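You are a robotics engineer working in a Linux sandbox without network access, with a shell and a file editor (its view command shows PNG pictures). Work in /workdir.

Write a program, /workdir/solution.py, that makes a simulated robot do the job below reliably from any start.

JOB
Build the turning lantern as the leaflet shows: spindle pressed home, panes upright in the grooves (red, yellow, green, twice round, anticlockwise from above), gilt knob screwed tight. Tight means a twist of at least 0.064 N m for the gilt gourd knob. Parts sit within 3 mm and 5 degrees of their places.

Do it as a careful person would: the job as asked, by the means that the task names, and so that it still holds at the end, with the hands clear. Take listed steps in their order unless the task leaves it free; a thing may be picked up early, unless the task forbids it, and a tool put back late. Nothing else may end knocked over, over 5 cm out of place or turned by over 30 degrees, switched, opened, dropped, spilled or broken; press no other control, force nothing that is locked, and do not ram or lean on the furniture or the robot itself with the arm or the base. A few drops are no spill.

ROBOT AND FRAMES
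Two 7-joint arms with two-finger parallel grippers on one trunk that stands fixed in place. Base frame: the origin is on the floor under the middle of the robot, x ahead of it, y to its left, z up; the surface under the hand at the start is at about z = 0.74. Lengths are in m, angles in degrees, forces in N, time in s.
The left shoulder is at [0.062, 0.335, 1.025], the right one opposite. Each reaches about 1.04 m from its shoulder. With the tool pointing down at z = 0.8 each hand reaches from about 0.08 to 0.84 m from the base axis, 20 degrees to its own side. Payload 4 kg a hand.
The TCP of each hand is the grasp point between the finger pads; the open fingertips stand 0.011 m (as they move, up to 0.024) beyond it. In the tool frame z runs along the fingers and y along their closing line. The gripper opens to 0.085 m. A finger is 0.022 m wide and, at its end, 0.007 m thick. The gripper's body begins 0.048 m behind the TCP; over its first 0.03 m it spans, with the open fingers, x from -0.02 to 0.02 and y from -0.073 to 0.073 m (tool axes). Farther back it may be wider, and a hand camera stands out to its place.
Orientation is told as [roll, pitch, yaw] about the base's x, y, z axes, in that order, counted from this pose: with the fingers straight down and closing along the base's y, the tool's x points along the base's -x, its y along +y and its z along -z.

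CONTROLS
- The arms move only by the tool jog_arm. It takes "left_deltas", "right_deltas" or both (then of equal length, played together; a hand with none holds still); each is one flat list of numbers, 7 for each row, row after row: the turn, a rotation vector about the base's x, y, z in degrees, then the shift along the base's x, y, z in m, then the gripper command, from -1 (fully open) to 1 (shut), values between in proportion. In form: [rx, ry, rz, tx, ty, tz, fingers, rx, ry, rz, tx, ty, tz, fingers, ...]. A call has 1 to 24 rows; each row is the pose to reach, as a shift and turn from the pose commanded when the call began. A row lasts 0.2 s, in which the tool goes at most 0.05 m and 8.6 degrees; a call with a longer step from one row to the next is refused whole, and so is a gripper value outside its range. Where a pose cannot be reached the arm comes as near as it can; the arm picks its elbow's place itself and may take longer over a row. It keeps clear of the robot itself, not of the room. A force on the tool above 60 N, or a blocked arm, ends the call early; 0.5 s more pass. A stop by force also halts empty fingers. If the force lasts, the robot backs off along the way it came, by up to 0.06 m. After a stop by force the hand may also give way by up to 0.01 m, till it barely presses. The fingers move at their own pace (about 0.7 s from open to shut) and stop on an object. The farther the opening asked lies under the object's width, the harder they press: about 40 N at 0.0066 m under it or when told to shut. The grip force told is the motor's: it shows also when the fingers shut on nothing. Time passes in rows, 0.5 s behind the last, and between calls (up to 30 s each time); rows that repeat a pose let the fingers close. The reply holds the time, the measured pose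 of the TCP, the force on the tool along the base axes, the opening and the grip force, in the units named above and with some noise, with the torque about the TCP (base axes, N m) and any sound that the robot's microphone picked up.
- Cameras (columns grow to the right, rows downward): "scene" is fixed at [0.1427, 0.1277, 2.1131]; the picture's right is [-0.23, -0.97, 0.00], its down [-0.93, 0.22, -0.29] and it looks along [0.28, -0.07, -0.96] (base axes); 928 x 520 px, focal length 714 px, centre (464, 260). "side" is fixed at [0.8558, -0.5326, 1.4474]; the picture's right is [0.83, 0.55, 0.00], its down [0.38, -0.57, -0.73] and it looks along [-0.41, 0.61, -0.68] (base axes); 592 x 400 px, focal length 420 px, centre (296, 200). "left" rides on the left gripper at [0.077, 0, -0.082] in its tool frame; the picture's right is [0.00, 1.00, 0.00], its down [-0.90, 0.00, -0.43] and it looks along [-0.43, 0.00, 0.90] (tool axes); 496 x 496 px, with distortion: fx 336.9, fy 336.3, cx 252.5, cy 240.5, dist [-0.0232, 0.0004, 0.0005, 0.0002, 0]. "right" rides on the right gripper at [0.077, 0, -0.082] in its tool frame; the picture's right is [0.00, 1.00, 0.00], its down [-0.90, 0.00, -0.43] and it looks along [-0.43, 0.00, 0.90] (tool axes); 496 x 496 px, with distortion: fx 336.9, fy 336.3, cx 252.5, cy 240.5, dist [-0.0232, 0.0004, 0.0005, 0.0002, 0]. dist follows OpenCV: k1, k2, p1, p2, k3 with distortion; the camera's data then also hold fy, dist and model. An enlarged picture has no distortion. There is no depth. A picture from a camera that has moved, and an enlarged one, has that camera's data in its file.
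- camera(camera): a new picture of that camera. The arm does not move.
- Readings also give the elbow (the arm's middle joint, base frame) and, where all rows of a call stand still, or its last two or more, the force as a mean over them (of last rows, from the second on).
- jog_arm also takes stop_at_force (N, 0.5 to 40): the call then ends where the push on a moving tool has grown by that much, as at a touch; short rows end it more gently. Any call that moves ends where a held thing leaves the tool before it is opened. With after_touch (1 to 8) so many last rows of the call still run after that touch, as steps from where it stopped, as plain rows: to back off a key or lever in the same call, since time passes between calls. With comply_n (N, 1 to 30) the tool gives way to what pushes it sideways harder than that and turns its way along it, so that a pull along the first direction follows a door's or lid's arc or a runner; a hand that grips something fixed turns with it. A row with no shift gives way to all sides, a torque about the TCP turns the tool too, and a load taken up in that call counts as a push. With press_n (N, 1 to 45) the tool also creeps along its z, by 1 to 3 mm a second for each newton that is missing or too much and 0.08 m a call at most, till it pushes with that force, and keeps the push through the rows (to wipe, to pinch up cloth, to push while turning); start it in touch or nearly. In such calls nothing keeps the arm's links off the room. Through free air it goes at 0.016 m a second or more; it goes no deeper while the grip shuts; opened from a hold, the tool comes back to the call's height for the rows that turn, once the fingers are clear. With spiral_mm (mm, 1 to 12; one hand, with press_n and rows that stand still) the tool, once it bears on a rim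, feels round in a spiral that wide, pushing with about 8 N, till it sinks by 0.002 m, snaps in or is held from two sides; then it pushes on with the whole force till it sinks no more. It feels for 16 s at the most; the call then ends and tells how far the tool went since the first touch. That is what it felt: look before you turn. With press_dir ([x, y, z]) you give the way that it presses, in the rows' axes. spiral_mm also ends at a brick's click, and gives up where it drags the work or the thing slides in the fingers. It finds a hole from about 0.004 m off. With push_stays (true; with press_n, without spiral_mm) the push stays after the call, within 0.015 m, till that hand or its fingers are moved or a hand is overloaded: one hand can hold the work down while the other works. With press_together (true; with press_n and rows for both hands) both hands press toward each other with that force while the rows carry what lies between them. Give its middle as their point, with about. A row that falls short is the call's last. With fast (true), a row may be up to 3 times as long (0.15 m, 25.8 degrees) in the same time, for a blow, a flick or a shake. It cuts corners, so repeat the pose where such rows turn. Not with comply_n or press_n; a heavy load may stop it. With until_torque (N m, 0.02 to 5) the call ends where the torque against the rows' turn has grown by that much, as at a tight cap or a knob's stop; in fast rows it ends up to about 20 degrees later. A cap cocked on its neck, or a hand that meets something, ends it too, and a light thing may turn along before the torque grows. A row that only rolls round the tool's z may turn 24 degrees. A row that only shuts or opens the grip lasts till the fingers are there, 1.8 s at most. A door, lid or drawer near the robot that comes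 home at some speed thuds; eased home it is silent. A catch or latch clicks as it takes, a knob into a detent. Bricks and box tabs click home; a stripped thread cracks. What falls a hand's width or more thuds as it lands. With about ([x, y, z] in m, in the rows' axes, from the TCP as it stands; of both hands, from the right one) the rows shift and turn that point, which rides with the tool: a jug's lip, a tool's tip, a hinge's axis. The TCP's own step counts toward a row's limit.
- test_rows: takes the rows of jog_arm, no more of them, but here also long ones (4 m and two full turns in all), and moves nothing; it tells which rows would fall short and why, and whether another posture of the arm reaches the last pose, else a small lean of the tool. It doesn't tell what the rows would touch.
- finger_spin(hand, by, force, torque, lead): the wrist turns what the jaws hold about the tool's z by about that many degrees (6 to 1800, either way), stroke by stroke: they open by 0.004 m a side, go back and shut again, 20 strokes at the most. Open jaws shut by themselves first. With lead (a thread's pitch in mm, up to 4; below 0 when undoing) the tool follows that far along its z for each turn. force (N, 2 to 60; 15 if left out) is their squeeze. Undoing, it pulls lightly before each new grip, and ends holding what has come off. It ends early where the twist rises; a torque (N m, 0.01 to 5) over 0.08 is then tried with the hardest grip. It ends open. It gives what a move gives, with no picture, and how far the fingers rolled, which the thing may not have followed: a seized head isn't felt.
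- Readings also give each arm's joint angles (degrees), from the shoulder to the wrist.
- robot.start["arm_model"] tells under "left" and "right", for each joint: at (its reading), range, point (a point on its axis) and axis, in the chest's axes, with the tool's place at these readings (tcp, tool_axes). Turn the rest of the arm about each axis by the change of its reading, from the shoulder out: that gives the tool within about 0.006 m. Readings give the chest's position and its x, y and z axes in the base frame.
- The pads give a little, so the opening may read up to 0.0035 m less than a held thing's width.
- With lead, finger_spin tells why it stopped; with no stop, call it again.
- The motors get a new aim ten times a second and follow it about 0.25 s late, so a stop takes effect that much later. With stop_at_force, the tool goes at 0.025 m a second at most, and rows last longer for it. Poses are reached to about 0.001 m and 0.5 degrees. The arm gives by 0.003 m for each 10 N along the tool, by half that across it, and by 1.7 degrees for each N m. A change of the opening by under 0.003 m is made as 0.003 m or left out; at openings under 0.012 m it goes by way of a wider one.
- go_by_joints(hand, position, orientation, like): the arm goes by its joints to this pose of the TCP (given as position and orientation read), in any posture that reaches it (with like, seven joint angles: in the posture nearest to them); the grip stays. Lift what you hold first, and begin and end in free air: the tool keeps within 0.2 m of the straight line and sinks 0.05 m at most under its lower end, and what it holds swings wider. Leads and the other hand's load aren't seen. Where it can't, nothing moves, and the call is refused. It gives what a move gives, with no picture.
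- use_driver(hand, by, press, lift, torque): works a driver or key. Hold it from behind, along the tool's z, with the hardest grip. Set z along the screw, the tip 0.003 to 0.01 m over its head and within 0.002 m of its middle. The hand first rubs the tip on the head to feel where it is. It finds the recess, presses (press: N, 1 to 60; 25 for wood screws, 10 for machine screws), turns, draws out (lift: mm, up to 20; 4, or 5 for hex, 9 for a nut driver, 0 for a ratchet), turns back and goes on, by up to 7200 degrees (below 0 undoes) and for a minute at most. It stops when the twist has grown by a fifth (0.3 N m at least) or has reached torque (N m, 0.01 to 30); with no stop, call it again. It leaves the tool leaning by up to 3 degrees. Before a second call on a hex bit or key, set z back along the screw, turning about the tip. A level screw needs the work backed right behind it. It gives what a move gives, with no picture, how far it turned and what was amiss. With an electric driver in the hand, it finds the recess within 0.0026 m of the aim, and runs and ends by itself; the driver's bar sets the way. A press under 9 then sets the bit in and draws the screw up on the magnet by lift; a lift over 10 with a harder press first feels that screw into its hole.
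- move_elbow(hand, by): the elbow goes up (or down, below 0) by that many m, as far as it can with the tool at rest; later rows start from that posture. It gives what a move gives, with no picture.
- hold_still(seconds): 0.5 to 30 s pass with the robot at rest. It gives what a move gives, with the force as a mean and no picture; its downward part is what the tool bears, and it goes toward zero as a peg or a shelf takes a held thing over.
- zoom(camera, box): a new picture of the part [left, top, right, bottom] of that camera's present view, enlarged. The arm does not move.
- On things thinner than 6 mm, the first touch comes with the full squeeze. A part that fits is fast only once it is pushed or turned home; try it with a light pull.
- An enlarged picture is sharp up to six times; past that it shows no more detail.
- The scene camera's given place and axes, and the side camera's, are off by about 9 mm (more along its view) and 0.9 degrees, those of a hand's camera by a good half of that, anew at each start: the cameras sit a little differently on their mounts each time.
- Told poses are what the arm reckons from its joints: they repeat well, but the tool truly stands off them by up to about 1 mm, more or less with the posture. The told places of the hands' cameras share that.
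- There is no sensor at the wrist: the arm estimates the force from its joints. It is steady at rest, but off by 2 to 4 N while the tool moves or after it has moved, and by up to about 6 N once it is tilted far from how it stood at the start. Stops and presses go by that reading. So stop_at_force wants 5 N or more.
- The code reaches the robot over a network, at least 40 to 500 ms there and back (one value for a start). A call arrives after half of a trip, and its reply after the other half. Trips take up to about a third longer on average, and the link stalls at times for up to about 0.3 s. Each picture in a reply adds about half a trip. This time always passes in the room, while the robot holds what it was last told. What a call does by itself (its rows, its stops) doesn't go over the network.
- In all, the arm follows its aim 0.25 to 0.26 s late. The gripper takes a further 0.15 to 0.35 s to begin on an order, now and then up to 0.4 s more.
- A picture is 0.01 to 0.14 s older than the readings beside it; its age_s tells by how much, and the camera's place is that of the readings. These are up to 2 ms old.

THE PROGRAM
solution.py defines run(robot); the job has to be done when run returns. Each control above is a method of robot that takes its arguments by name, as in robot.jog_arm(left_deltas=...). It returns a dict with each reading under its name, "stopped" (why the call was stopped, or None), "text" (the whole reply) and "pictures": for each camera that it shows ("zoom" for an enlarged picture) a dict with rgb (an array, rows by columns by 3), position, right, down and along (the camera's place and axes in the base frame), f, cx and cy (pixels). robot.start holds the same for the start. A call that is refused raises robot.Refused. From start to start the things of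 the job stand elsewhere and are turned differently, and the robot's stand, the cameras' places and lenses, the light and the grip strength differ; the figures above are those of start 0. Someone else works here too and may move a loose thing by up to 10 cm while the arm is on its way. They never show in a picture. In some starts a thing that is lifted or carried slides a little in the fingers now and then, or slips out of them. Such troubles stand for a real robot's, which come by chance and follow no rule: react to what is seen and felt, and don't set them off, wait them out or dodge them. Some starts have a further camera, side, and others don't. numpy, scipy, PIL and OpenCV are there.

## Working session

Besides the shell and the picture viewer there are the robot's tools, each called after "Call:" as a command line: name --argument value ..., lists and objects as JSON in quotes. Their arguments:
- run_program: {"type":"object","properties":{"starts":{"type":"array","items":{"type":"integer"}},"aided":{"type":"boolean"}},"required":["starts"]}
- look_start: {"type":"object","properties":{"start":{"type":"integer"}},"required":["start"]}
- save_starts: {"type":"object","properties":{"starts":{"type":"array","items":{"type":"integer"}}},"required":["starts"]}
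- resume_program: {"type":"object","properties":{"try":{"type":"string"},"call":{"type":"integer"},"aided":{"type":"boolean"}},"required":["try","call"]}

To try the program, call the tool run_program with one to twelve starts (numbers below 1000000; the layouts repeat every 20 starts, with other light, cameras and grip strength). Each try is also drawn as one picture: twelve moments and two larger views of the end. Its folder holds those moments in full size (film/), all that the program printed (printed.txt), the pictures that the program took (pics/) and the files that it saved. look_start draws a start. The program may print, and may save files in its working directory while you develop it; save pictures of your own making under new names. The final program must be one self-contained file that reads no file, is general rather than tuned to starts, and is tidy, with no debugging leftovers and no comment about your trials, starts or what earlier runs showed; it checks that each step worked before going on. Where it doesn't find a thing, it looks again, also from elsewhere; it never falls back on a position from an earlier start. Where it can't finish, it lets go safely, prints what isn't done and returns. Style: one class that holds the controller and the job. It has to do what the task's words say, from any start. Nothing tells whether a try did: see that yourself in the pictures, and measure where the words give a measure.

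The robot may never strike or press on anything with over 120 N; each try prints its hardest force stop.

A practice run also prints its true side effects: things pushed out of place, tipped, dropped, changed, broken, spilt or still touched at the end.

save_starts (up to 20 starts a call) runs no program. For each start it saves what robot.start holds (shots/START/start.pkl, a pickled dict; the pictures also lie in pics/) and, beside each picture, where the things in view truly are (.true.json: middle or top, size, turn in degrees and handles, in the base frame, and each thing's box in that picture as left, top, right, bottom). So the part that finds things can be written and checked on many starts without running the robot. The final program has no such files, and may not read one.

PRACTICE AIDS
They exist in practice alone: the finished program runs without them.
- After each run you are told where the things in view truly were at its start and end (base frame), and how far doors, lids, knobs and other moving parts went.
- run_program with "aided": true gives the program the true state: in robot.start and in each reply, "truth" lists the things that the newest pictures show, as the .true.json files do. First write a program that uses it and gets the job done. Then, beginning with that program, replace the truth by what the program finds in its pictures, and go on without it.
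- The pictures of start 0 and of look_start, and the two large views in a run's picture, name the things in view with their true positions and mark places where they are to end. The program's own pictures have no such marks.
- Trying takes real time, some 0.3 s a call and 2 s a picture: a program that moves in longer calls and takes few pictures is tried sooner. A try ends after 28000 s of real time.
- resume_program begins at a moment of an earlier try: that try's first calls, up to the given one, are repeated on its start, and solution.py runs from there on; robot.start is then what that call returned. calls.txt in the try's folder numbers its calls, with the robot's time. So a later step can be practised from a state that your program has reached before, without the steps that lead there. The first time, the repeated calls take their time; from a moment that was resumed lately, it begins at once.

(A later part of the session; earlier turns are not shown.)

```bash
cd /workdir && sed -n 700,1056p src/d_class.py
```

```text
                return self.fetch(part)
        raise RuntimeError(f"the fingers cannot get at the {part.kind}")

    def nudge(self, part):
        """Draws a fallen part to where there is more room round it, with the fingertips pressed on it."""
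        points, faces = surface(SHAPES[part.kind])
        face = apply(where(part), points[unit(faces) @ where(part)[2, :3] > 0.6])
        if not len(face):
            raise RuntimeError(f"the fingers cannot get at the {part.kind}")
        opening = 0.02 if part.kind == "pane" else 0.0
        touch = np.average(face, axis=0, weights=np.exp((TABLE - face[:, 2]) / 0.01))
        arm = self.nearest_arm(touch)
        ways = np.array([(*polar(length, angle), 0) for length in (0.03, 0.05, 0.08) for angle in ALL_ROUND])
        flat = face * (1, 1, 0) + (TABLE + 0.012) * UP
        room = np.array([gaps(flat + share * ways[:, None], 0, self.standing(part)) for share in (0, 0.25, 0.5, 1)])
        reach = np.linalg.norm((touch + ways - arm.shoulder)[:, :2], axis=1)
        way = ways[np.argmax(4 * np.minimum(room[-1], 0.03) + 8 * np.diff(np.minimum(room, 0.005), axis=0).min(0)
                             - np.linalg.norm(ways, axis=1) - 3 * np.maximum(np.abs(reach - 0.48) - 0.18, 0)
                             - ~self.on_table(face.mean(0) + ways, 0.07))]
        hands = np.array([pose(touch, (0, lean, yaw)) @ shift(0, 0, finger_reach(opening) + abs(lean) / 5 * MM)
                          for lean in (0, 25, -25) for yaw in ALL_ROUND])
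        scores = 3 * hands[:, 2, 2] + sum(self.rate(arm, shift(*step + 0.005 * UP) @ hands, opening, but=[part])
                                          for step in (0 * way, way))
        if scores.max() < -3:
            raise RuntimeError(f"the {part.kind} cannot be reached")
        hand = hands[scores.argmax()]
        self.travel(arm, raised(hand, 0.016), opening)
        self.move(arm, raised(hand, -0.005), step=0.0015, stop_at_force=6)
        self.move(arm, shift(*way) @ arm.local, step=0.004, press_n=8)
        self.rise(arm)

    def meeting(self, giver, relative, opening):
        """The best pose for a hand to offer its part to the other one, which is to come as given in its frame."""
        taker, middle = self.other(giver), giver.held.local @ MIDDLES[giver.held.kind]

        def score(frames, _):
            under = (frames @ middle)[:, :3, 3] * (1, 1, 0) + (TABLE + 0.01) * UP
            total = (20 * np.minimum(self.clearance(frames, giver.opening, giver), 0.04) - 5 * frames[:, 2, 3]
                     + 10 * np.minimum(gaps(under[:, None], 0, self.standing()), 0.08) + 2 * self.on_table(under, 0.12)
                     - 9 * ramp(giver.side * under[:, 1], 0.0, -0.2))
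            for arm, hands in ((giver, frames), (taker, frames @ relative), (taker, frames @ relative @ shift(0, 0, STAND_OFF))):
                total += (self.rate(arm, hands, opening) - 2 * ramp(np.abs(posture(arm, hands)[1] - 70), 20, 45)
                          - 9 * ramp(arm.side * hands[:, 1, 2], 0.5, -0.3) - 9 * ramp(hands[:, 2, 2], 0.15, -0.3))
            return total

        frames = scattered(np.random.default_rng().uniform((0.34, -0.25, 0.88), (0.62, 0.25, 1.04), (20000, 3)))
        apt = (giver.side * frames[:, 1, 2] > 0.3) & (taker.side * (frames @ relative)[:, 1, 2] > 0.3) & (frames[:, 2, 2] > 0)
        return evolve(frames[apt][:1000], score, (0.8, 0.6, 0.4, 0.2), 400)[0]

    def hand_over(self, giver, part):
        """Passes a part to the other hand, which takes it with its usual grip; gives that arm."""
        taker, plan, width = self.other(giver), GRASPS[part.kind], part.width
        grip = max(all_hands(plan), key=lambda hand: hand_gap(part.local @ hand, plan.opening, giver.opening))
        self.travel(giver, self.meeting(giver, part.local @ grip, plan.opening))
        waiting = where(part) @ grip @ shift(0, 0, STAND_OFF)
        self.go(taker, waiting, plan.opening)
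        self.sight_held(giver, part, (8, 2, 8, 8, 6, 3))
        if not self.move(taker, where(part) @ grip @ shift(0, 0, 0.045), step=0.03):
            self.sight_held(taker, part, (2.5, 2.5, 2, 1.5, 1.5, 15 if part.kind == "post" else 1.5))
            if (not self.move(taker, where(part) @ grip, step=0.005, stop_at_force=9)
                    and self.clasp(taker, part, plan, grip)):
                giver.held = None
                self.set_opening(giver, width + 0.016)
                self.move(giver, giver.local @ shift(0, 0, 0.1), step=0.02)
                return taker
        self.move(taker, waiting)
        raise RuntimeError(f"the {part.kind} was not handed over")

    def sight_held(self, arm, part, spread):
        found = self.measure([self.look_at(arm, part)], part, spread, axes=arm.local @ shift(0, 0, -0.02))
        if found.support > SUPPORT - 0.1:
            self.put(part, found.pose)

    # ------------------------------------------------------------ setting parts in

    def free_seats(self, part):
        """The numbers of the seats that a part may go to."""
        taken = [other.seat for other in self.all(part.kind)]
        return [k for k in range(len(SEATS[part.kind])) if k not in taken
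                and (part.kind != "pane" or part.colour in (None, COLOURS[k % 3]))]

    def best_seat(self, arm, part, hand):
        """The score, number and turn of the seat that suits a hand best; hand is in the part's frame."""
        options = [(k, turn) for k in self.free_seats(part) for turn in GRASPS[part.kind].turns]
        if not options:
            raise RuntimeError(f"no seat is left for the {part.kind}")
        frames = [where(self.base) @ SEATS[part.kind][k] @ spin(turn) @ hand for k, turn in options]
        scores = self.rate(arm, frames, GRASPS[part.kind].width + 0.012, but=[part] + [self.roof] * (part is self.knob))
        return scores.max(), *options[scores.argmax()]

    def choose(self, part):
        """The score, the arm and the plan that suit both a part's place and its seat."""
        usual, choices = GRASPS[part.kind], []
        for arm in self.arms:
            for hand in usual.hands:
                plan = narrowed(usual, [spin(turn) @ hand for turn in usual.turns])
                score = self.rate(arm, where(part) @ np.array(plan.hands), plan.opening, but=[part]).max()
                choices.append((score + self.best_seat(arm, part, hand)[0] + 2 * arm.side * where(part)[1, 3], arm, plan))
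        return max(choices, key=lambda choice: choice[0])

    def fetch(self, part):
        """Takes a part from where it is; gives the arm that holds it."""
        if part.fallen:
            return self.rescue(part)
        if part.parent is None:
            if part is self.knob and not self.visit(part):
                self.miss(part)
            for _ in range(4):
                if lean_of(where(part)) > 45 or self.choose(part)[0] < -5:
                    self.put_aside(part)
        _, arm, plan = self.choose(part)
        if part.parent is part.rack is not None and not part.rack.exact:
            self.locate_rack(arm, part.rack)
            self.draw_nearer(arm, part.rack)
        self.take(arm, part, plan)
        self.lift(arm)
        return arm

    def sight(self, arm, part, seat):
        """Measures the held part and what it goes into; gives the pose that the part is to take."""
        wide = self.locate_base(arm)
        target = where(self.base) @ seat
        if part.kind == "pane":
            posts = sorted(self.all("post"), key=lambda post: apart(where(post), target))[:2]
            tops = [apply(where(post), [(0, 0, 0.125), (0, 0, 0.145)]) for post in posts]
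            close = self.look(arm, np.vstack(tops + [apply(where(part), block((-0.032, 0.032), (0,), (0,)))]), 0.014)
            for post in posts:
                seen = self.measure([close, wide], post, (0.3, 0.3, 0, 1.5, 1.5, 1.5), axes=where(post) @ shift(0, 0, 0.01))
                if seen.support > SUPPORT - 0.1:
                    self.put(post, seen.pose)
            wide = self.look_at(arm, part, margin=0.006)
        elif part.kind == "post":
            close = self.look(arm, [where(part)[:3, 3], apply(target, (0, 0, 0.02))], 0.022)
        else:
            close = self.look_at(arm, part, margin=0.012)
        self.inspect(arm, part, [wide, close] if part.kind in ("post", "pane") else [close, wide])
        if part is self.knob:
            seen = self.measure([wide, close], self.roof, (2, 2, 1, 0.5, 0.5, 1))
            if seen.support > SUPPORT - 0.1:
                self.put(self.roof, seen.pose)
                target = pose(apply(seen.pose, (0, 0, STUD_FOOT)), (0, 0, yaw_of(target)))
        return target

    def lower(self, arm, part, target, heights, step, force):
        """Lowers the held part over its seat, with the hand's turn as it is; tells whether it was stopped."""
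        foot = where(part)[:3, 3]
        heights = np.minimum(heights, over(part, target))
        return self.move(arm, *[shift(*(target[:3, 3] + height * UP - foot)) @ arm.local for height in heights],
                         step=step, stop_at_force=force)

    def bring_over(self, arm, part, seat):
        """Holds a part over its seat, sinking gently as it may have slid; gives the pose that it is to take."""
        hover, entry = np.array(HOVER[part.kind]) * MM
        for _ in range(3):
            stand = raised(where(self.base) @ seat @ inv(part.local), hover)
            self.travel(arm, raised(stand, max(slack(arm) + entry + 0.002 - hover, 0)))
            self.move(arm, within_reach(arm, stand[None])[0], step=0.0025, stop_at_force=7)
            target = self.sight(arm, part, seat)
            if posture(arm, (target @ inv(part.local))[None])[0][0] > REACH + 0.004:
                raise RuntimeError("the lantern is out of reach")
            offset = inv(raised(target, hover)) @ where(part)
            if apart(where(part), target) < 0.003 and over(part, target) < entry - 0.003:
                break
            if np.linalg.norm(offset[:3, 3]) < 0.01 and np.linalg.norm(turn_of(offset)) < 4:
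                break
        return target

    def insert(self, arm, part):
        """Brings the held part to a free seat and sets it in."""
        entry = HOVER[part.kind][1] * MM
        _, number, turn = self.best_seat(arm, part, inv(part.local))
        finish = {"spindle": self.press_spindle, "pane": self.slide_pane, "knob": self.start_knob}
        for _ in range(4):
            target = self.bring_over(arm, part, SEATS[part.kind][number] @ spin(turn))
            if part.kind != "pane":
                self.move(arm, raised(target @ inv(part.local), min(entry + 0.005, over(part, target))), step=0.015)
            if finish.get(part.kind, self.set_down)(arm, part, target, entry):
                part.seat = number
                self.release(arm, self.base)
                return
            self.move(arm, raised(arm.local, max(entry + 0.01 - over(part, target), 0.005)), step=0.015)
        raise RuntimeError(f"the {part.kind} does not go in")

    def set_down(self, arm, part, target, entry):
        self.lower(arm, part, target, (entry + 0.002, -0.0003), 0.002, 7)
        return over(part, target) < 0.002

    def press_spindle(self, arm, part, target, entry):
        self.lower(arm, part, target, (entry + 0.002, 0.002), 0.002, 7)
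        if over(part, target) > entry - 0.003:
            return False
        for _ in range(3):
            reply = self.call("jog_arm", **{arm.name + "_deltas": [0, 0, 0, 0, 0, 0, arm.grip] * 12}, press_n=45)
            if "snap" in reply.get("heard", ""):
                break
        return True

    def slide_pane(self, arm, part, target, entry):
        """Sets a pane between the tops of its two posts and slides it down."""
        posts = sorted(self.all("post"), key=lambda post: apart(where(post), target))[:2]
        tops = [apply(inv(target) @ where(post), (0, 0, 0.13)) for post in posts]
        middle = (tops[0] + tops[1]) / 2
        line = (tops[0] - tops[1]) * np.sign(tops[0][0] - tops[1][0])
        mouth = target @ pose((middle[0], middle[1], 0), (0, 0, np.degrees(np.arctan2(line[1], line[0]))))
        self.move(arm, raised(mouth @ inv(part.local), entry + 0.006), step=0.015)
        if self.lower(arm, part, mouth, (entry + 0.003, entry - 0.008), 0.0012, 6):
            return False
        self.move(arm, *[raised(target @ inv(part.local), height) for height in (0.05, 0.0005)], step=0.006,
                  stop_at_force=10)
        return over(part, target) < 0.03

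    def start_knob(self, arm, part, target, entry):
        """Sets the knob on its stud and gives it a first turn."""
        self.lower(arm, part, target, (entry + 0.002, 0), 0.001, 6)
        if over(part, target) > entry - 0.002:
            return False
        self.turn_knob(arm)
        return True

    def turn_knob(self, arm):
        """Gives the knob a turn; tells whether it is tight."""
        reply = self.call("finger_spin", hand=arm.name, by=360, force=15, torque=TIGHT, lead=1.0)
        return "rose to the torque" in (reply["stopped"] or "")

    def tighten(self):
        """Screws the knob down, setting the hand on it anew for each turn."""
        if self.knob.seat is None:
            self.install("knob")
        arm = min(self.arms, key=lambda arm: apart(arm.local, where(self.knob)))
        plan, tight = GRASPS["knob"], False
        for _ in range(14):
            self.set_opening(arm, plan.opening)
            found = self.measure([self.look_at(arm, self.knob)], self.knob, (1.5, 1.5, 4, 2, 2, 0))
            if found.support < SUPPORT - 0.1:
                self.knob.seat = None
                self.forget(self.knob)
                raise RuntimeError("the knob is not on its stud")
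            self.put(self.knob, level(found.pose))
            if tight and found.pose[2, 3] - where(self.roof)[2, 3] < STUD_FOOT + 0.003:
                return self.rise(arm)
            self.move(arm, pose(found.pose[:3, 3], (0, 0, yaw_of(arm.local))) @ plan.hands[0], step=0.01)
            tight = self.turn_knob(arm)
        raise RuntimeError("the knob does not come tight")

    def check_seat(self, arm, part):
        """Makes sure by a look that a part sits in its seat; if it does not, it is to be taken again."""
        place = SEATS[part.kind][part.seat]
        place = place @ spin(yaw_of(inv(place) @ part.local))
        turns = part.kind in ("post", "pane", "roof")
        for height, spread in ((0, (1.5, 1.5, 4, 2, 2, 2 * turns)), (0.008, (4, 4, 12, 5, 5, 4 * turns))):
            if height:
                self.rise(arm)
                self.locate_base(arm)
            seat = where(self.base) @ place
            found = self.measure([self.look_at(arm, part, margin=0.01 + 2 * height)], part, spread, raised(seat, height))
            offset = inv(seat) @ found.pose
            if (found.support > SUPPORT - 0.1 and lean_of(offset) < 4.5
                    and np.linalg.norm(offset[:3, 3]) < (0.006 if part.kind == "pane" else 0.003)):
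                return self.put(part, raised(found.pose, -offset[2, 3]))
        part.seat = None
        self.put(part, found.pose)
        if found.support < SUPPORT - 0.1:
            self.forget(part)
        raise RuntimeError(f"the {part.kind} does not sit in its seat")

    # ------------------------------------------------------------ the job

    def prepare(self):
        """Parks the arms, finds the things and calibrates the hands' cameras."""
        for arm in self.arms:
            with suppress(RuntimeError):
                self.call("go_by_joints", hand=arm.name, position=arm.park[:3, 3].tolist(),
                          orientation=[0, 0, -90 * arm.side], like=[-10, 15, 0, 85, 0, 80, -80])
        self.base.local = None
        self.seek(self.base)
        for arm in self.arms:
            if not any(self.calibrate(arm) for _ in range(2)):
                raise RuntimeError(f"the {arm.name} camera could not be calibrated")
        self.base.exact, self.site = True, where(self.base)
        for thing in self.things:
            if thing.parent is None and thing is not self.base:
                thing.local = None
        self.survey()

    def next_part(self, kind):
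        """The part to go on with; a fallen one that the fingers cannot get at waits for the others."""
        waiting = [part for part in self.all(kind) if part.seat is None]
        for thing in [waiting[0].rack] * (waiting[0].rack is not None) + waiting:
            if thing.fallen:
                self.forget(thing)
            if thing.local is None:
                self.seek(thing)
        if not any(part.fallen for part in waiting):
            return waiting[0]
        return max(waiting, key=lambda part: self.choose(part)[0] if not part.fallen
                   else 9 if self.best_rescue(part)[0] > -3 else -5)

    def install(self, kind):
        """Puts a part of this kind in its place, from wherever it is."""
        arm = next((arm for arm in self.arms if arm.held is not None), None)
        if arm is None:
            part = self.next_part(kind)
            if kind != "tea light" or self.choose(part)[0] < -3:
                self.make_room()
            if kind == "post" and self.knob.local is not None and apart(where(self.knob), self.site) < 0.21:
                self.put_aside(self.knob)
            arm = self.fetch(part)
        part = arm.held
        part.usual = True
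        self.insert(arm, part)
        if part is not self.knob:
            self.rise(arm)
            self.check_seat(arm, part)

    def recover(self, keep=True):
        """Draws the hands back, and sets down what is not on its way to a seat within reach."""
        for arm in self.arms:
            if arm.held is not None and not (keep and arm.held.usual and self.overreach(where(self.base)[:3, 3]) < 0.008):
                self.put_back(arm)
            elif arm.local[2, 3] < 1.0:
                self.rise(arm)

    def persist(self, step, *arguments):
        """Does a step; after a trouble it draws back and tries again from what it then finds."""
        for attempt in range(TRIES):
            try:
                if attempt:
                    self.recover()
                return step(*arguments)
            except TROUBLES:
                if attempt == TRIES - 1:
                    raise

    def build(self):
        """Does the job, or as much of it as can be done, and leaves the hands clear."""
        try:
            self.persist(self.prepare)
            self.assemble()
        except TROUBLES as trouble:
            left = [kind for kind in STEPS if any(part.seat is None for part in self.all(kind))]
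            print(f"Stopped, as {trouble}. Not done: {', '.join(left + ['screwing the knob tight'])}.")
            with suppress(*TROUBLES):
                self.recover(keep=False)
        for arm in self.arms:
            with suppress(*TROUBLES):
                self.park(arm)

    def assemble(self):
        """Follows the leaflet's steps."""
        for kind in STEPS:
            while any(part.seat is None for part in self.all(kind)):
                self.persist(self.install, kind)
        self.persist(self.tighten)


def run(robot):
    LanternBuilder(robot).build()
```

```bash
cd /workdir && cat src/c_arm.py src/z_dev.py
```

```text
# ---------------------------------------------------------------- the arm and its grips

CAMERA = np.eye(4)
CAMERA[:3] = [[0, 0.90259, 0.43051, -0.077], [1, 0, 0, 0], [0, 0.43051, -0.90259, 0.082]]
UPPER_ARM, FOREARM, WRIST = 0.4208, 0.3143, 0.3095
REACH = 0.729
ALL_ROUND = range(0, 360, 15)


def grasp(depth, width, opening, turns, frames=(np.eye(4),)):
    """How a part is taken: the fingertips' height on it, its width there, the opening to come
    with, the turns that leave the part the same, and the hand's ways of standing on it."""
    height = shift(0, 0, depth * MM + finger_reach(width * MM))
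    return Record(hands=[frame @ height for frame in frames], width=width * MM, opening=opening * MM,
                  turns=turns)


GRASPS = {
    "tea light": grasp(9.5, 36, 52, ALL_ROUND),
    "spindle": grasp(29.7, 6, 26, ALL_ROUND),
    "wheel": grasp(40, 19, 38, ALL_ROUND),
    "post": grasp(102, 14.7, 30, [0], [shift(-2.1 * MM) @ spin(90), shift(-2.1 * MM) @ spin(-90)]),
    "pane": grasp(82, 3, 22, [0, 180]),
    "roof": grasp(29.5, 25, 42, range(0, 360, 60), [spin(30)]),
    "knob": grasp(3, 27.8, 44, ALL_ROUND),
    "base": grasp(21, 10.1, 24, range(0, 360, 60), [shift(65 * MM) @ spin(yaw) for yaw in (90, -90)]),
}


def lying_knob(leans, yaws):
    """Grips on the lying knob, with the hand leaning towards its tip."""
    return grasp(0, 27.8, 44, [0], [inv(KNOB_LYING) @ pose((lean / 12 * MM, 0, 8.8 * MM), (0, lean, 0)) @ spin(yaw)
                                    for lean in leans for yaw in yaws])


def leaning(plan):
    """The same grips with the hand leaning, for places that an upright hand cannot get to."""
    pivot = shift(0, 0, 0.002 - finger_reach(plan.width))
    return narrowed(plan, [hand @ pivot @ pose(rpy=(0, lean, 0)) @ shift(0, 0, finger_reach(plan.width))
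                           for hand in all_hands(plan) for lean in (18, -18)])


def narrowed(plan, hands):
    return Record(hands=hands, width=plan.width, opening=plan.opening, turns=[0])


def all_hands(plan):
    return [spin(turn) @ hand for hand in plan.hands for turn in plan.turns]


def where(thing):
    """The pose of a thing that stands on the table, sits in another or is held."""
    return thing.local if thing.parent is None else where(thing.parent) @ thing.local


def over(thing, frame):
    """How far a thing is above a pose."""
    return where(thing)[2, 3] - frame[2, 3]


def raised(frame, height):
    return shift(0, 0, height) @ frame


def coordinates(frame):
    """A hand's pose as position, lean (a level rotation vector) and yaw."""
    yaw = yaw_of(frame)
    return np.array([*frame[:3, 3], *turn_of(frame @ spin(-yaw))[:2], yaw])


def frames_of(rows):
    frames = twist(np.column_stack([rows[:, :5], np.zeros(len(rows))]))
    return frames @ twist(np.column_stack([np.zeros((len(rows), 5)), rows[:, 5]]))


def in_steps(corners, step, turn=7.5):
    """Rows of coordinates that lead from the first corner through the others."""
    rows = []
    for a, b in zip(corners, corners[1:]):
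        count = max(np.linalg.norm(b[:3] - a[:3]) / step, np.linalg.norm(b[3:] - a[3:]) / turn, 1)
        rows += list(np.linspace(a, b, int(np.ceil(count)) + 1)[1:])
    return np.array(rows)


def posture(arm, frames):
    """The arm's stretch, its wrist's bend and its wrist's roll at these poses, with the elbow up."""
    line = frames[:, :3, 3] + WRIST * frames[:, :3, 2] - arm.shoulder
    stretch = np.linalg.norm(line, axis=1)
    hinge = unit(np.cross(UP, line))
    dip = np.arccos(np.clip((stretch ** 2 + FOREARM ** 2 - UPPER_ARM ** 2) / (2 * stretch * FOREARM), -1, 1))
    forearm = unit(line) * np.cos(dip)[:, None] + np.cross(hinge, unit(line)) * np.sin(dip)[:, None]
    axis = np.cross(forearm, -frames[:, :3, 2])
    bend = np.arctan2(np.linalg.norm(axis, axis=1), -(forearm * frames[:, :3, 2]).sum(1))
    bend = np.where((unit(axis) * hinge).sum(1) < -0.6, -bend, bend)
    roll = np.arctan2(-(axis * frames[:, :3, 0]).sum(1), -(axis * frames[:, :3, 1]).sum(1))
    return stretch, np.degrees(bend), np.degrees(roll)


def within_reach(arm, frames):
    """The poses, drawn level towards the shoulder as far as the arm is too short for them."""
    frames = frames.copy()
    line = frames[:, :3, 3] + WRIST * frames[:, :3, 2] - arm.shoulder
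    room = np.sqrt(np.maximum(REACH ** 2 - line[:, 2] ** 2, 0.01))
    excess = np.maximum(np.linalg.norm(line[:, :2], axis=1) - room, 0)
    frames[:, :2, 3] -= unit(line[:, :2]) * excess[:, None]
    return frames


def hand_spheres(opening):
    """Spheres (x, y, z, radius) that fill the fingers, the gripper, its camera and the wrist."""
    half, tip = opening / 2 / MM, -finger_reach(opening) / MM
    side = [(x, half + 4, tip + 4, 4) for x in (-7, 7)]
    side += [(x, half + 8, tip + z, 8) for x in (-3, 3) for z in (14, 28)]
    side += [(0, half / 2 + 28, 36, 15), (0, 53, 64, 20), (0, 25, 70, 22)]
    middle = [(0, 0, z, 46) for z in (120, 160, 200, 250)] + [(-77, y, 98, 20) for y in (-10, 10)]
    return np.array(side + [(x, -y, z, r) for x, y, z, r in side] + middle
                    + [(-50, 0, 120, 25), (0, 0, 310, 65)]) * MM


def hand_gap(frame, opening, own_opening):
    """The gap between a hand and another one that has this pose in its frame."""
    other, own = hand_spheres(opening), hand_spheres(own_opening)
    return (np.linalg.norm(apply(frame, other[:, :3])[:, None] - own[:, :3], axis=2) - other[:, 3:] - own[:, 3]).min()


def across(width, turns, heights, angles, aside=0.0, depth=-4.5):
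    """Grips across a part's axis, at some heights on it and with the hand at some angles to it."""
    return grasp(depth, width, width + 13, turns, [pose((0, aside * MM, z * MM), (0, angle, 0)) @ spin(yaw)
                                                   for z in heights for angle in angles for yaw in (0, 180)])


def rescue_grasps(kind):
    """The ways to pick up a fallen part that leave its usual grip free for the other hand, with their costs."""
    plans = []
    if kind == "pane":
        edges = [(10, z, angle) for z in (20, 37, 54) for angle in range(60, 136, 15)]
        edges += [(x, 22, angle) for x in (-14, 0, 14) for angle in range(135, 181, 15)]
        plans.append((0.5, grasp(0, 3, 18, [0, 180], [pose((x * MM, 0, z * MM), (0, angle, 0)) @ spin(yaw)
                                                      for x, z, angle in edges for yaw in (0, 180)])))
        for cost, depth, rolls in ((1, -6, [0]), (1.5, -2.2, [0]), (2, -6.5, [8, -8])):
            hands = [pose((0, 0, z * MM), (-90, 0, 0)) @ spin(yaw) @ pose(rpy=(roll, 0, 0))
                     for z in (22, 38, 54) for yaw in (90, -90) for roll in rolls]
            plans.append((cost, grasp(depth, 63.6, 75, [0, 180], hands)))
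    elif kind == "post":
        for turn in ALL_ROUND:
            section = apply(spin(-turn), np.vstack(post_pieces()))
            low, high = section.min(0), section.max(0)
            plans.append((0.5, across(high[1] - low[1] - 1, [turn], (32, 50, 68), (70, 90, 110, 130),
                                      (low[1] + high[1]) / 2, low[0] + 3)))
    elif kind in ("spindle", "tea light", "knob"):
        width, height = {"spindle": (14, 10), "tea light": (36, 7), "knob": (27.8, 9)}[kind]
        plans.append((0.5, across(width, ALL_ROUND, [height], range(75, 181, 15))))
    usual, least = GRASPS[kind], 0.015 if kind == "pane" else 0.004
    return [(0, usual)] + [(cost, narrowed(plan, [hand for hand in all_hands(plan) if least < max(
        hand_gap(inv(hand) @ other, usual.opening, plan.opening) for other in all_hands(usual))]))
        for cost, plan in plans]


def part_points(kind):
    """Points on a part: its corners and those halfway to its middle."""
    points = [np.vstack([c, (c + c.mean(0)) / 2, c.mean(0)]) for c in BULKS[kind].corners]
    return np.vstack(points)


def slack(arm):
    """How far the part that a hand holds could slide down before it is out of the fingers."""
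    return apply(arm.held.local, np.vstack(SHAPES[arm.held.kind].corners))[:, 2].max() + finger_reach(arm.opening)


def gaps(points, radii, things):
    """For each set of spheres, the least gap to these things."""
    gap = np.full(len(points), 1.0)
    for thing in things:
        local = apply(inv(where(thing)), points)
        for planes in BULKS[thing.kind].planes:
            gap = np.minimum(gap, ((local @ planes[:, :3].T + planes[:, 3]).max(2) - radii).min(1))
    return gap


# ================================================================ DEV ONLY
import pickle, time, traceback, os, warnings
warnings.filterwarnings('ignore','Gimbal')
def show(T): return '['+' '.join(f'{v:.1f}' for v in T[:3,3]*1000)+'|'+' '.join(f'{v:.1f}' for v in Rotation.from_matrix(T[:3,:3]).as_euler('xyz',degrees=True))+']'
def draw(view,items):
    im=view.rgb[...,::-1].copy()
    for shape,frame,others in items:
        s=outline(view,shape,frame,others,250)
        if len(s[0])<3: continue
        m=matches(view,frame,s,2.0); px=project(view,apply(frame,s[0]))
        for p,w,o in zip(px,m.weight/s[2],m.offset):
            cv2.circle(im,(int(round(p[0]*16)),int(round(p[1]*16))),16,(0,255,0) if w>.4 and abs(o)<1.2 else (255,0,255),-1,cv2.LINE_AA,4)
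    return im
class Dev(LanternBuilder):
    limit=900; n=0; nf=0; t=0; depth=0
    def log(s,*a): print(f'{s.n:4d} {s.t:6.1f}',*a)
    def call(s,control,**k):
        if s.n>s.limit: raise KeyError('dev limit')
        r=super().call(control,**k); s.n+=1; s.t=r.get('time_s',s.t)
        if control in('zoom','camera'): return r
        arm=s.arms[0] if 'left_deltas' in k or k.get('hand')=='left' else s.arms[1]
        o={a:b for a,b in k.items() if 'deltas' not in a and a!='hand'}; rows=len(k.get(arm.name+'_deltas',[]))//7
        s.log(' ',control[:3],arm.name[0],rows,o if control!='go_by_joints' and o else '',show(arm.local),'w%.1f'%(arm.opening*1000),'F',arm.force.tolist(),'j3 %d j7 %d'%(arm.joints[2],arm.joints[6]) if lean_of(arm.local)<10 else str([round(q) for q in arm.joints]),('STOP '+str(r['stopped'])[10:60]) if r['stopped'] else '')
        extra={a:b for a,b in r.items() if not a.startswith(('left','right','chest','stopped')) and a not in('text','stopped','time_s','pictures','truth')}
        if extra: s.log('    ',extra)
        return r
    def measure(s,views,thing,spread,guess=None,axes=None,whole=False):
        g0=where(thing) if guess is None else guess; t=time.process_time(); f=super().measure(views,thing,spread,guess,axes,whole); s.nf+=1
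        shape=joined([(SHAPES[thing.kind],np.eye(4))]+[(SHAPES[q.kind],q.local) for q in s.inside(thing)]) if whole else None
        held=any(a.held is thing for a in s.arms)
        s.log('  fit#%d'%s.nf,thing.kind,'HELD '+show(inv(views[0].hand)@f.pose) if held else show(f.pose),'step',(f.step*(1e3,1e3,1e3,1,1,1)).round(1).tolist(),'sup %.2f n%d t%.1f'%(f.support,f.shown,time.process_time()-t))
        near=[o for o in s.things if o is not thing and o.local is not None and (o.parent is None or o.parent.local is not None) and (shape is None or o.parent is not thing) and apart(where(o),f.pose)<.2]
        others=[(SHAPES[o.kind],where(o)) for o in near]
        for i,v in enumerate(views): cv2.imwrite(f'fit{s.nf:03d}{"abcdef"[i]}.jpg',draw(v,[(shape or SHAPES[thing.kind],f.pose,others)]))
        pickle.dump(Record(kind=thing.kind,guess=g0,spread=spread,axes=axes,result=f,held=held,inside=[(q.kind,q.local) for q in s.inside(thing)] if whole else [],others=[(o.kind,where(o)) for o in near],
            views=[Record(rgb=int(v.rgb.sum(dtype=np.int64)),frame=v.frame,f=v.f,centre=v.centre,hand=v.hand,tint=v.tint,opening=v.opening) for v in views]),open(f'fit{s.nf:03d}.pkl','wb'))
        return f
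    def look(s,arm,*a,**k):
        v=super().look(arm,*a,**k); v.opening=arm.opening; return v
    def survey(s,*a,**k):
        super().survey(*a,**k); s.log('SURVEY',*[f'{t.kind} {show(where(t)) if t.local is not None else None};' for t in s.things if t.parent is None])
    def solve_mount(s,arm,shots):
        ok=super().solve_mount(arm,shots); s.log('MOUNT',arm.name,ok,show(inv(CAMERA)@arm.mount),show(s.base.local)); return ok
    def check_seat(s,arm,part):
        super().check_seat(arm,part); s.log('SEATED',part.kind,part.seat)
    def install(s,kind):
        s.log('INSTALL',kind); s.save(); return super().install(kind)
    def persist(s,step,*a):
        def logged(*a):
            try: return step(*a)
            except TROUBLES as e:
                s.log('TROUBLE',e,'@',' < '.join(f.name for f in traceback.extract_tb(e.__traceback__)[:0:-1])); raise
        return super().persist(logged,*a)
    def recover(s,keep=True):
        try: return super().recover(keep)
        except TROUBLES as e: s.log('TROUBLE in recover',e); raise
    def assemble(s):
        super().assemble(); s.log('ALL-DONE')
    def build_rest(s):
        s.assemble()
        for arm in s.arms: s.park(arm)
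    def complete(s,kind):
        while any(p.seat is None for p in s.all(kind)): s.persist(s.install,kind)
    drops=()
    def lift(s,arm):
        super().lift(arm)
        if s.drops and not getattr(arm.held,'dropped',0):
            arm.held.dropped=1
            if s.drops[0] is None: return s.drops.pop(0)
            dx,dy,dz,rx,ry=s.drops.pop(0); s.log('DEV DROP',arm.held.kind,dx,dy,dz,rx,ry)
            s.move(arm,raised(arm.local,dz*MM),shift(dx*MM,dy*MM,dz*MM)@arm.local@pose(rpy=(rx,ry,0)))
            arm.grip=0.0; s.move(arm,raised(arm.local,0.05),step=0.012)
    def best_rescue(s,part):
        r=super().best_rescue(part)
        if r[1] is None: s.log('RESCUE none'); return r
        s.log('RESCUE %.2f'%r[0],r[1].name,'w%.1f'%(r[2].width*1e3),'usual' if r[2] is GRASPS[part.kind] else '',show(r[3]),'lean %.0f'%lean_of(where(part)@r[3])); return r
    def find_fallen(s,part,place):
        r=super().find_fallen(part,place); s.log('FALLEN',r,part.kind,part.colour,show(where(part)@MIDDLES[part.kind]) if r else place); s.save(); return r
    def identify(s,views,part,frame):
        s.log('COVER',show(frame@MIDDLES[part.kind])); return super().identify(views,part,frame)
    def save(s):
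        robot,s.robot=s.robot,None; pickle.dump({k:v for k,v in s.__dict__.items()},open(f'state{s.n:04d}.pkl','wb')); s.robot=robot
def upgrade(b):
    slots={'spindle':[SPINDLE_SLOT],'post':POST_SLOTS,'pane':PANE_SLOTS}
    for t in b.things:
        k=[i for i,o in enumerate(b.all(t.kind)) if o is t][0]
        d=dict(rack=b.all('pane rack' if t.kind=='pane' else 'post rack')[0] if t.kind in slots else None,slot=slots[t.kind][k] if t.kind in slots else None,colour=None,exact=t is b.base,fallen=False,last=getattr(t,'lost_at',None),home=None,width=None,usual=False)
        for a,v in d.items(): t.__dict__.setdefault(a,v)
def run(robot):
    b=Dev(robot)
    try:
        DEV_MAIN(b)
    except Exception:
        traceback.print_exc(file=__import__('sys').stdout)
    print(' '*3000)
def DEV_MAIN(b): b.build()
_br=bead_redness
def bead_redness(*a):
    r=_br(*a); print('bead %.2f'%r); return r
_cv=cover
def cover(views,shape,seeds):
    r=_cv(views,shape,seeds); print('share %.2f'%r[1]); _cv.n=getattr(_cv,'n',0)+1
    pickle.dump([Record(**{k:x for k,x in v.__dict__.items() if k not in('cache','covers')}) for v in views],open(f'views{_cv.n}.pkl','wb'))
    cv2.imwrite(f'cover{_cv.n}.jpg',np.vstack([np.hstack([draw(v,[(shape,r[0],[])]) for v in views]),np.hstack([np.dstack([(v.evidence*127+128).astype(np.uint8)]*3) for v in views])]))
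    return r
_bc=band_contrast
def band_contrast(*a):
    r=_bc(*a); print('band %.2f'%r); return r
```

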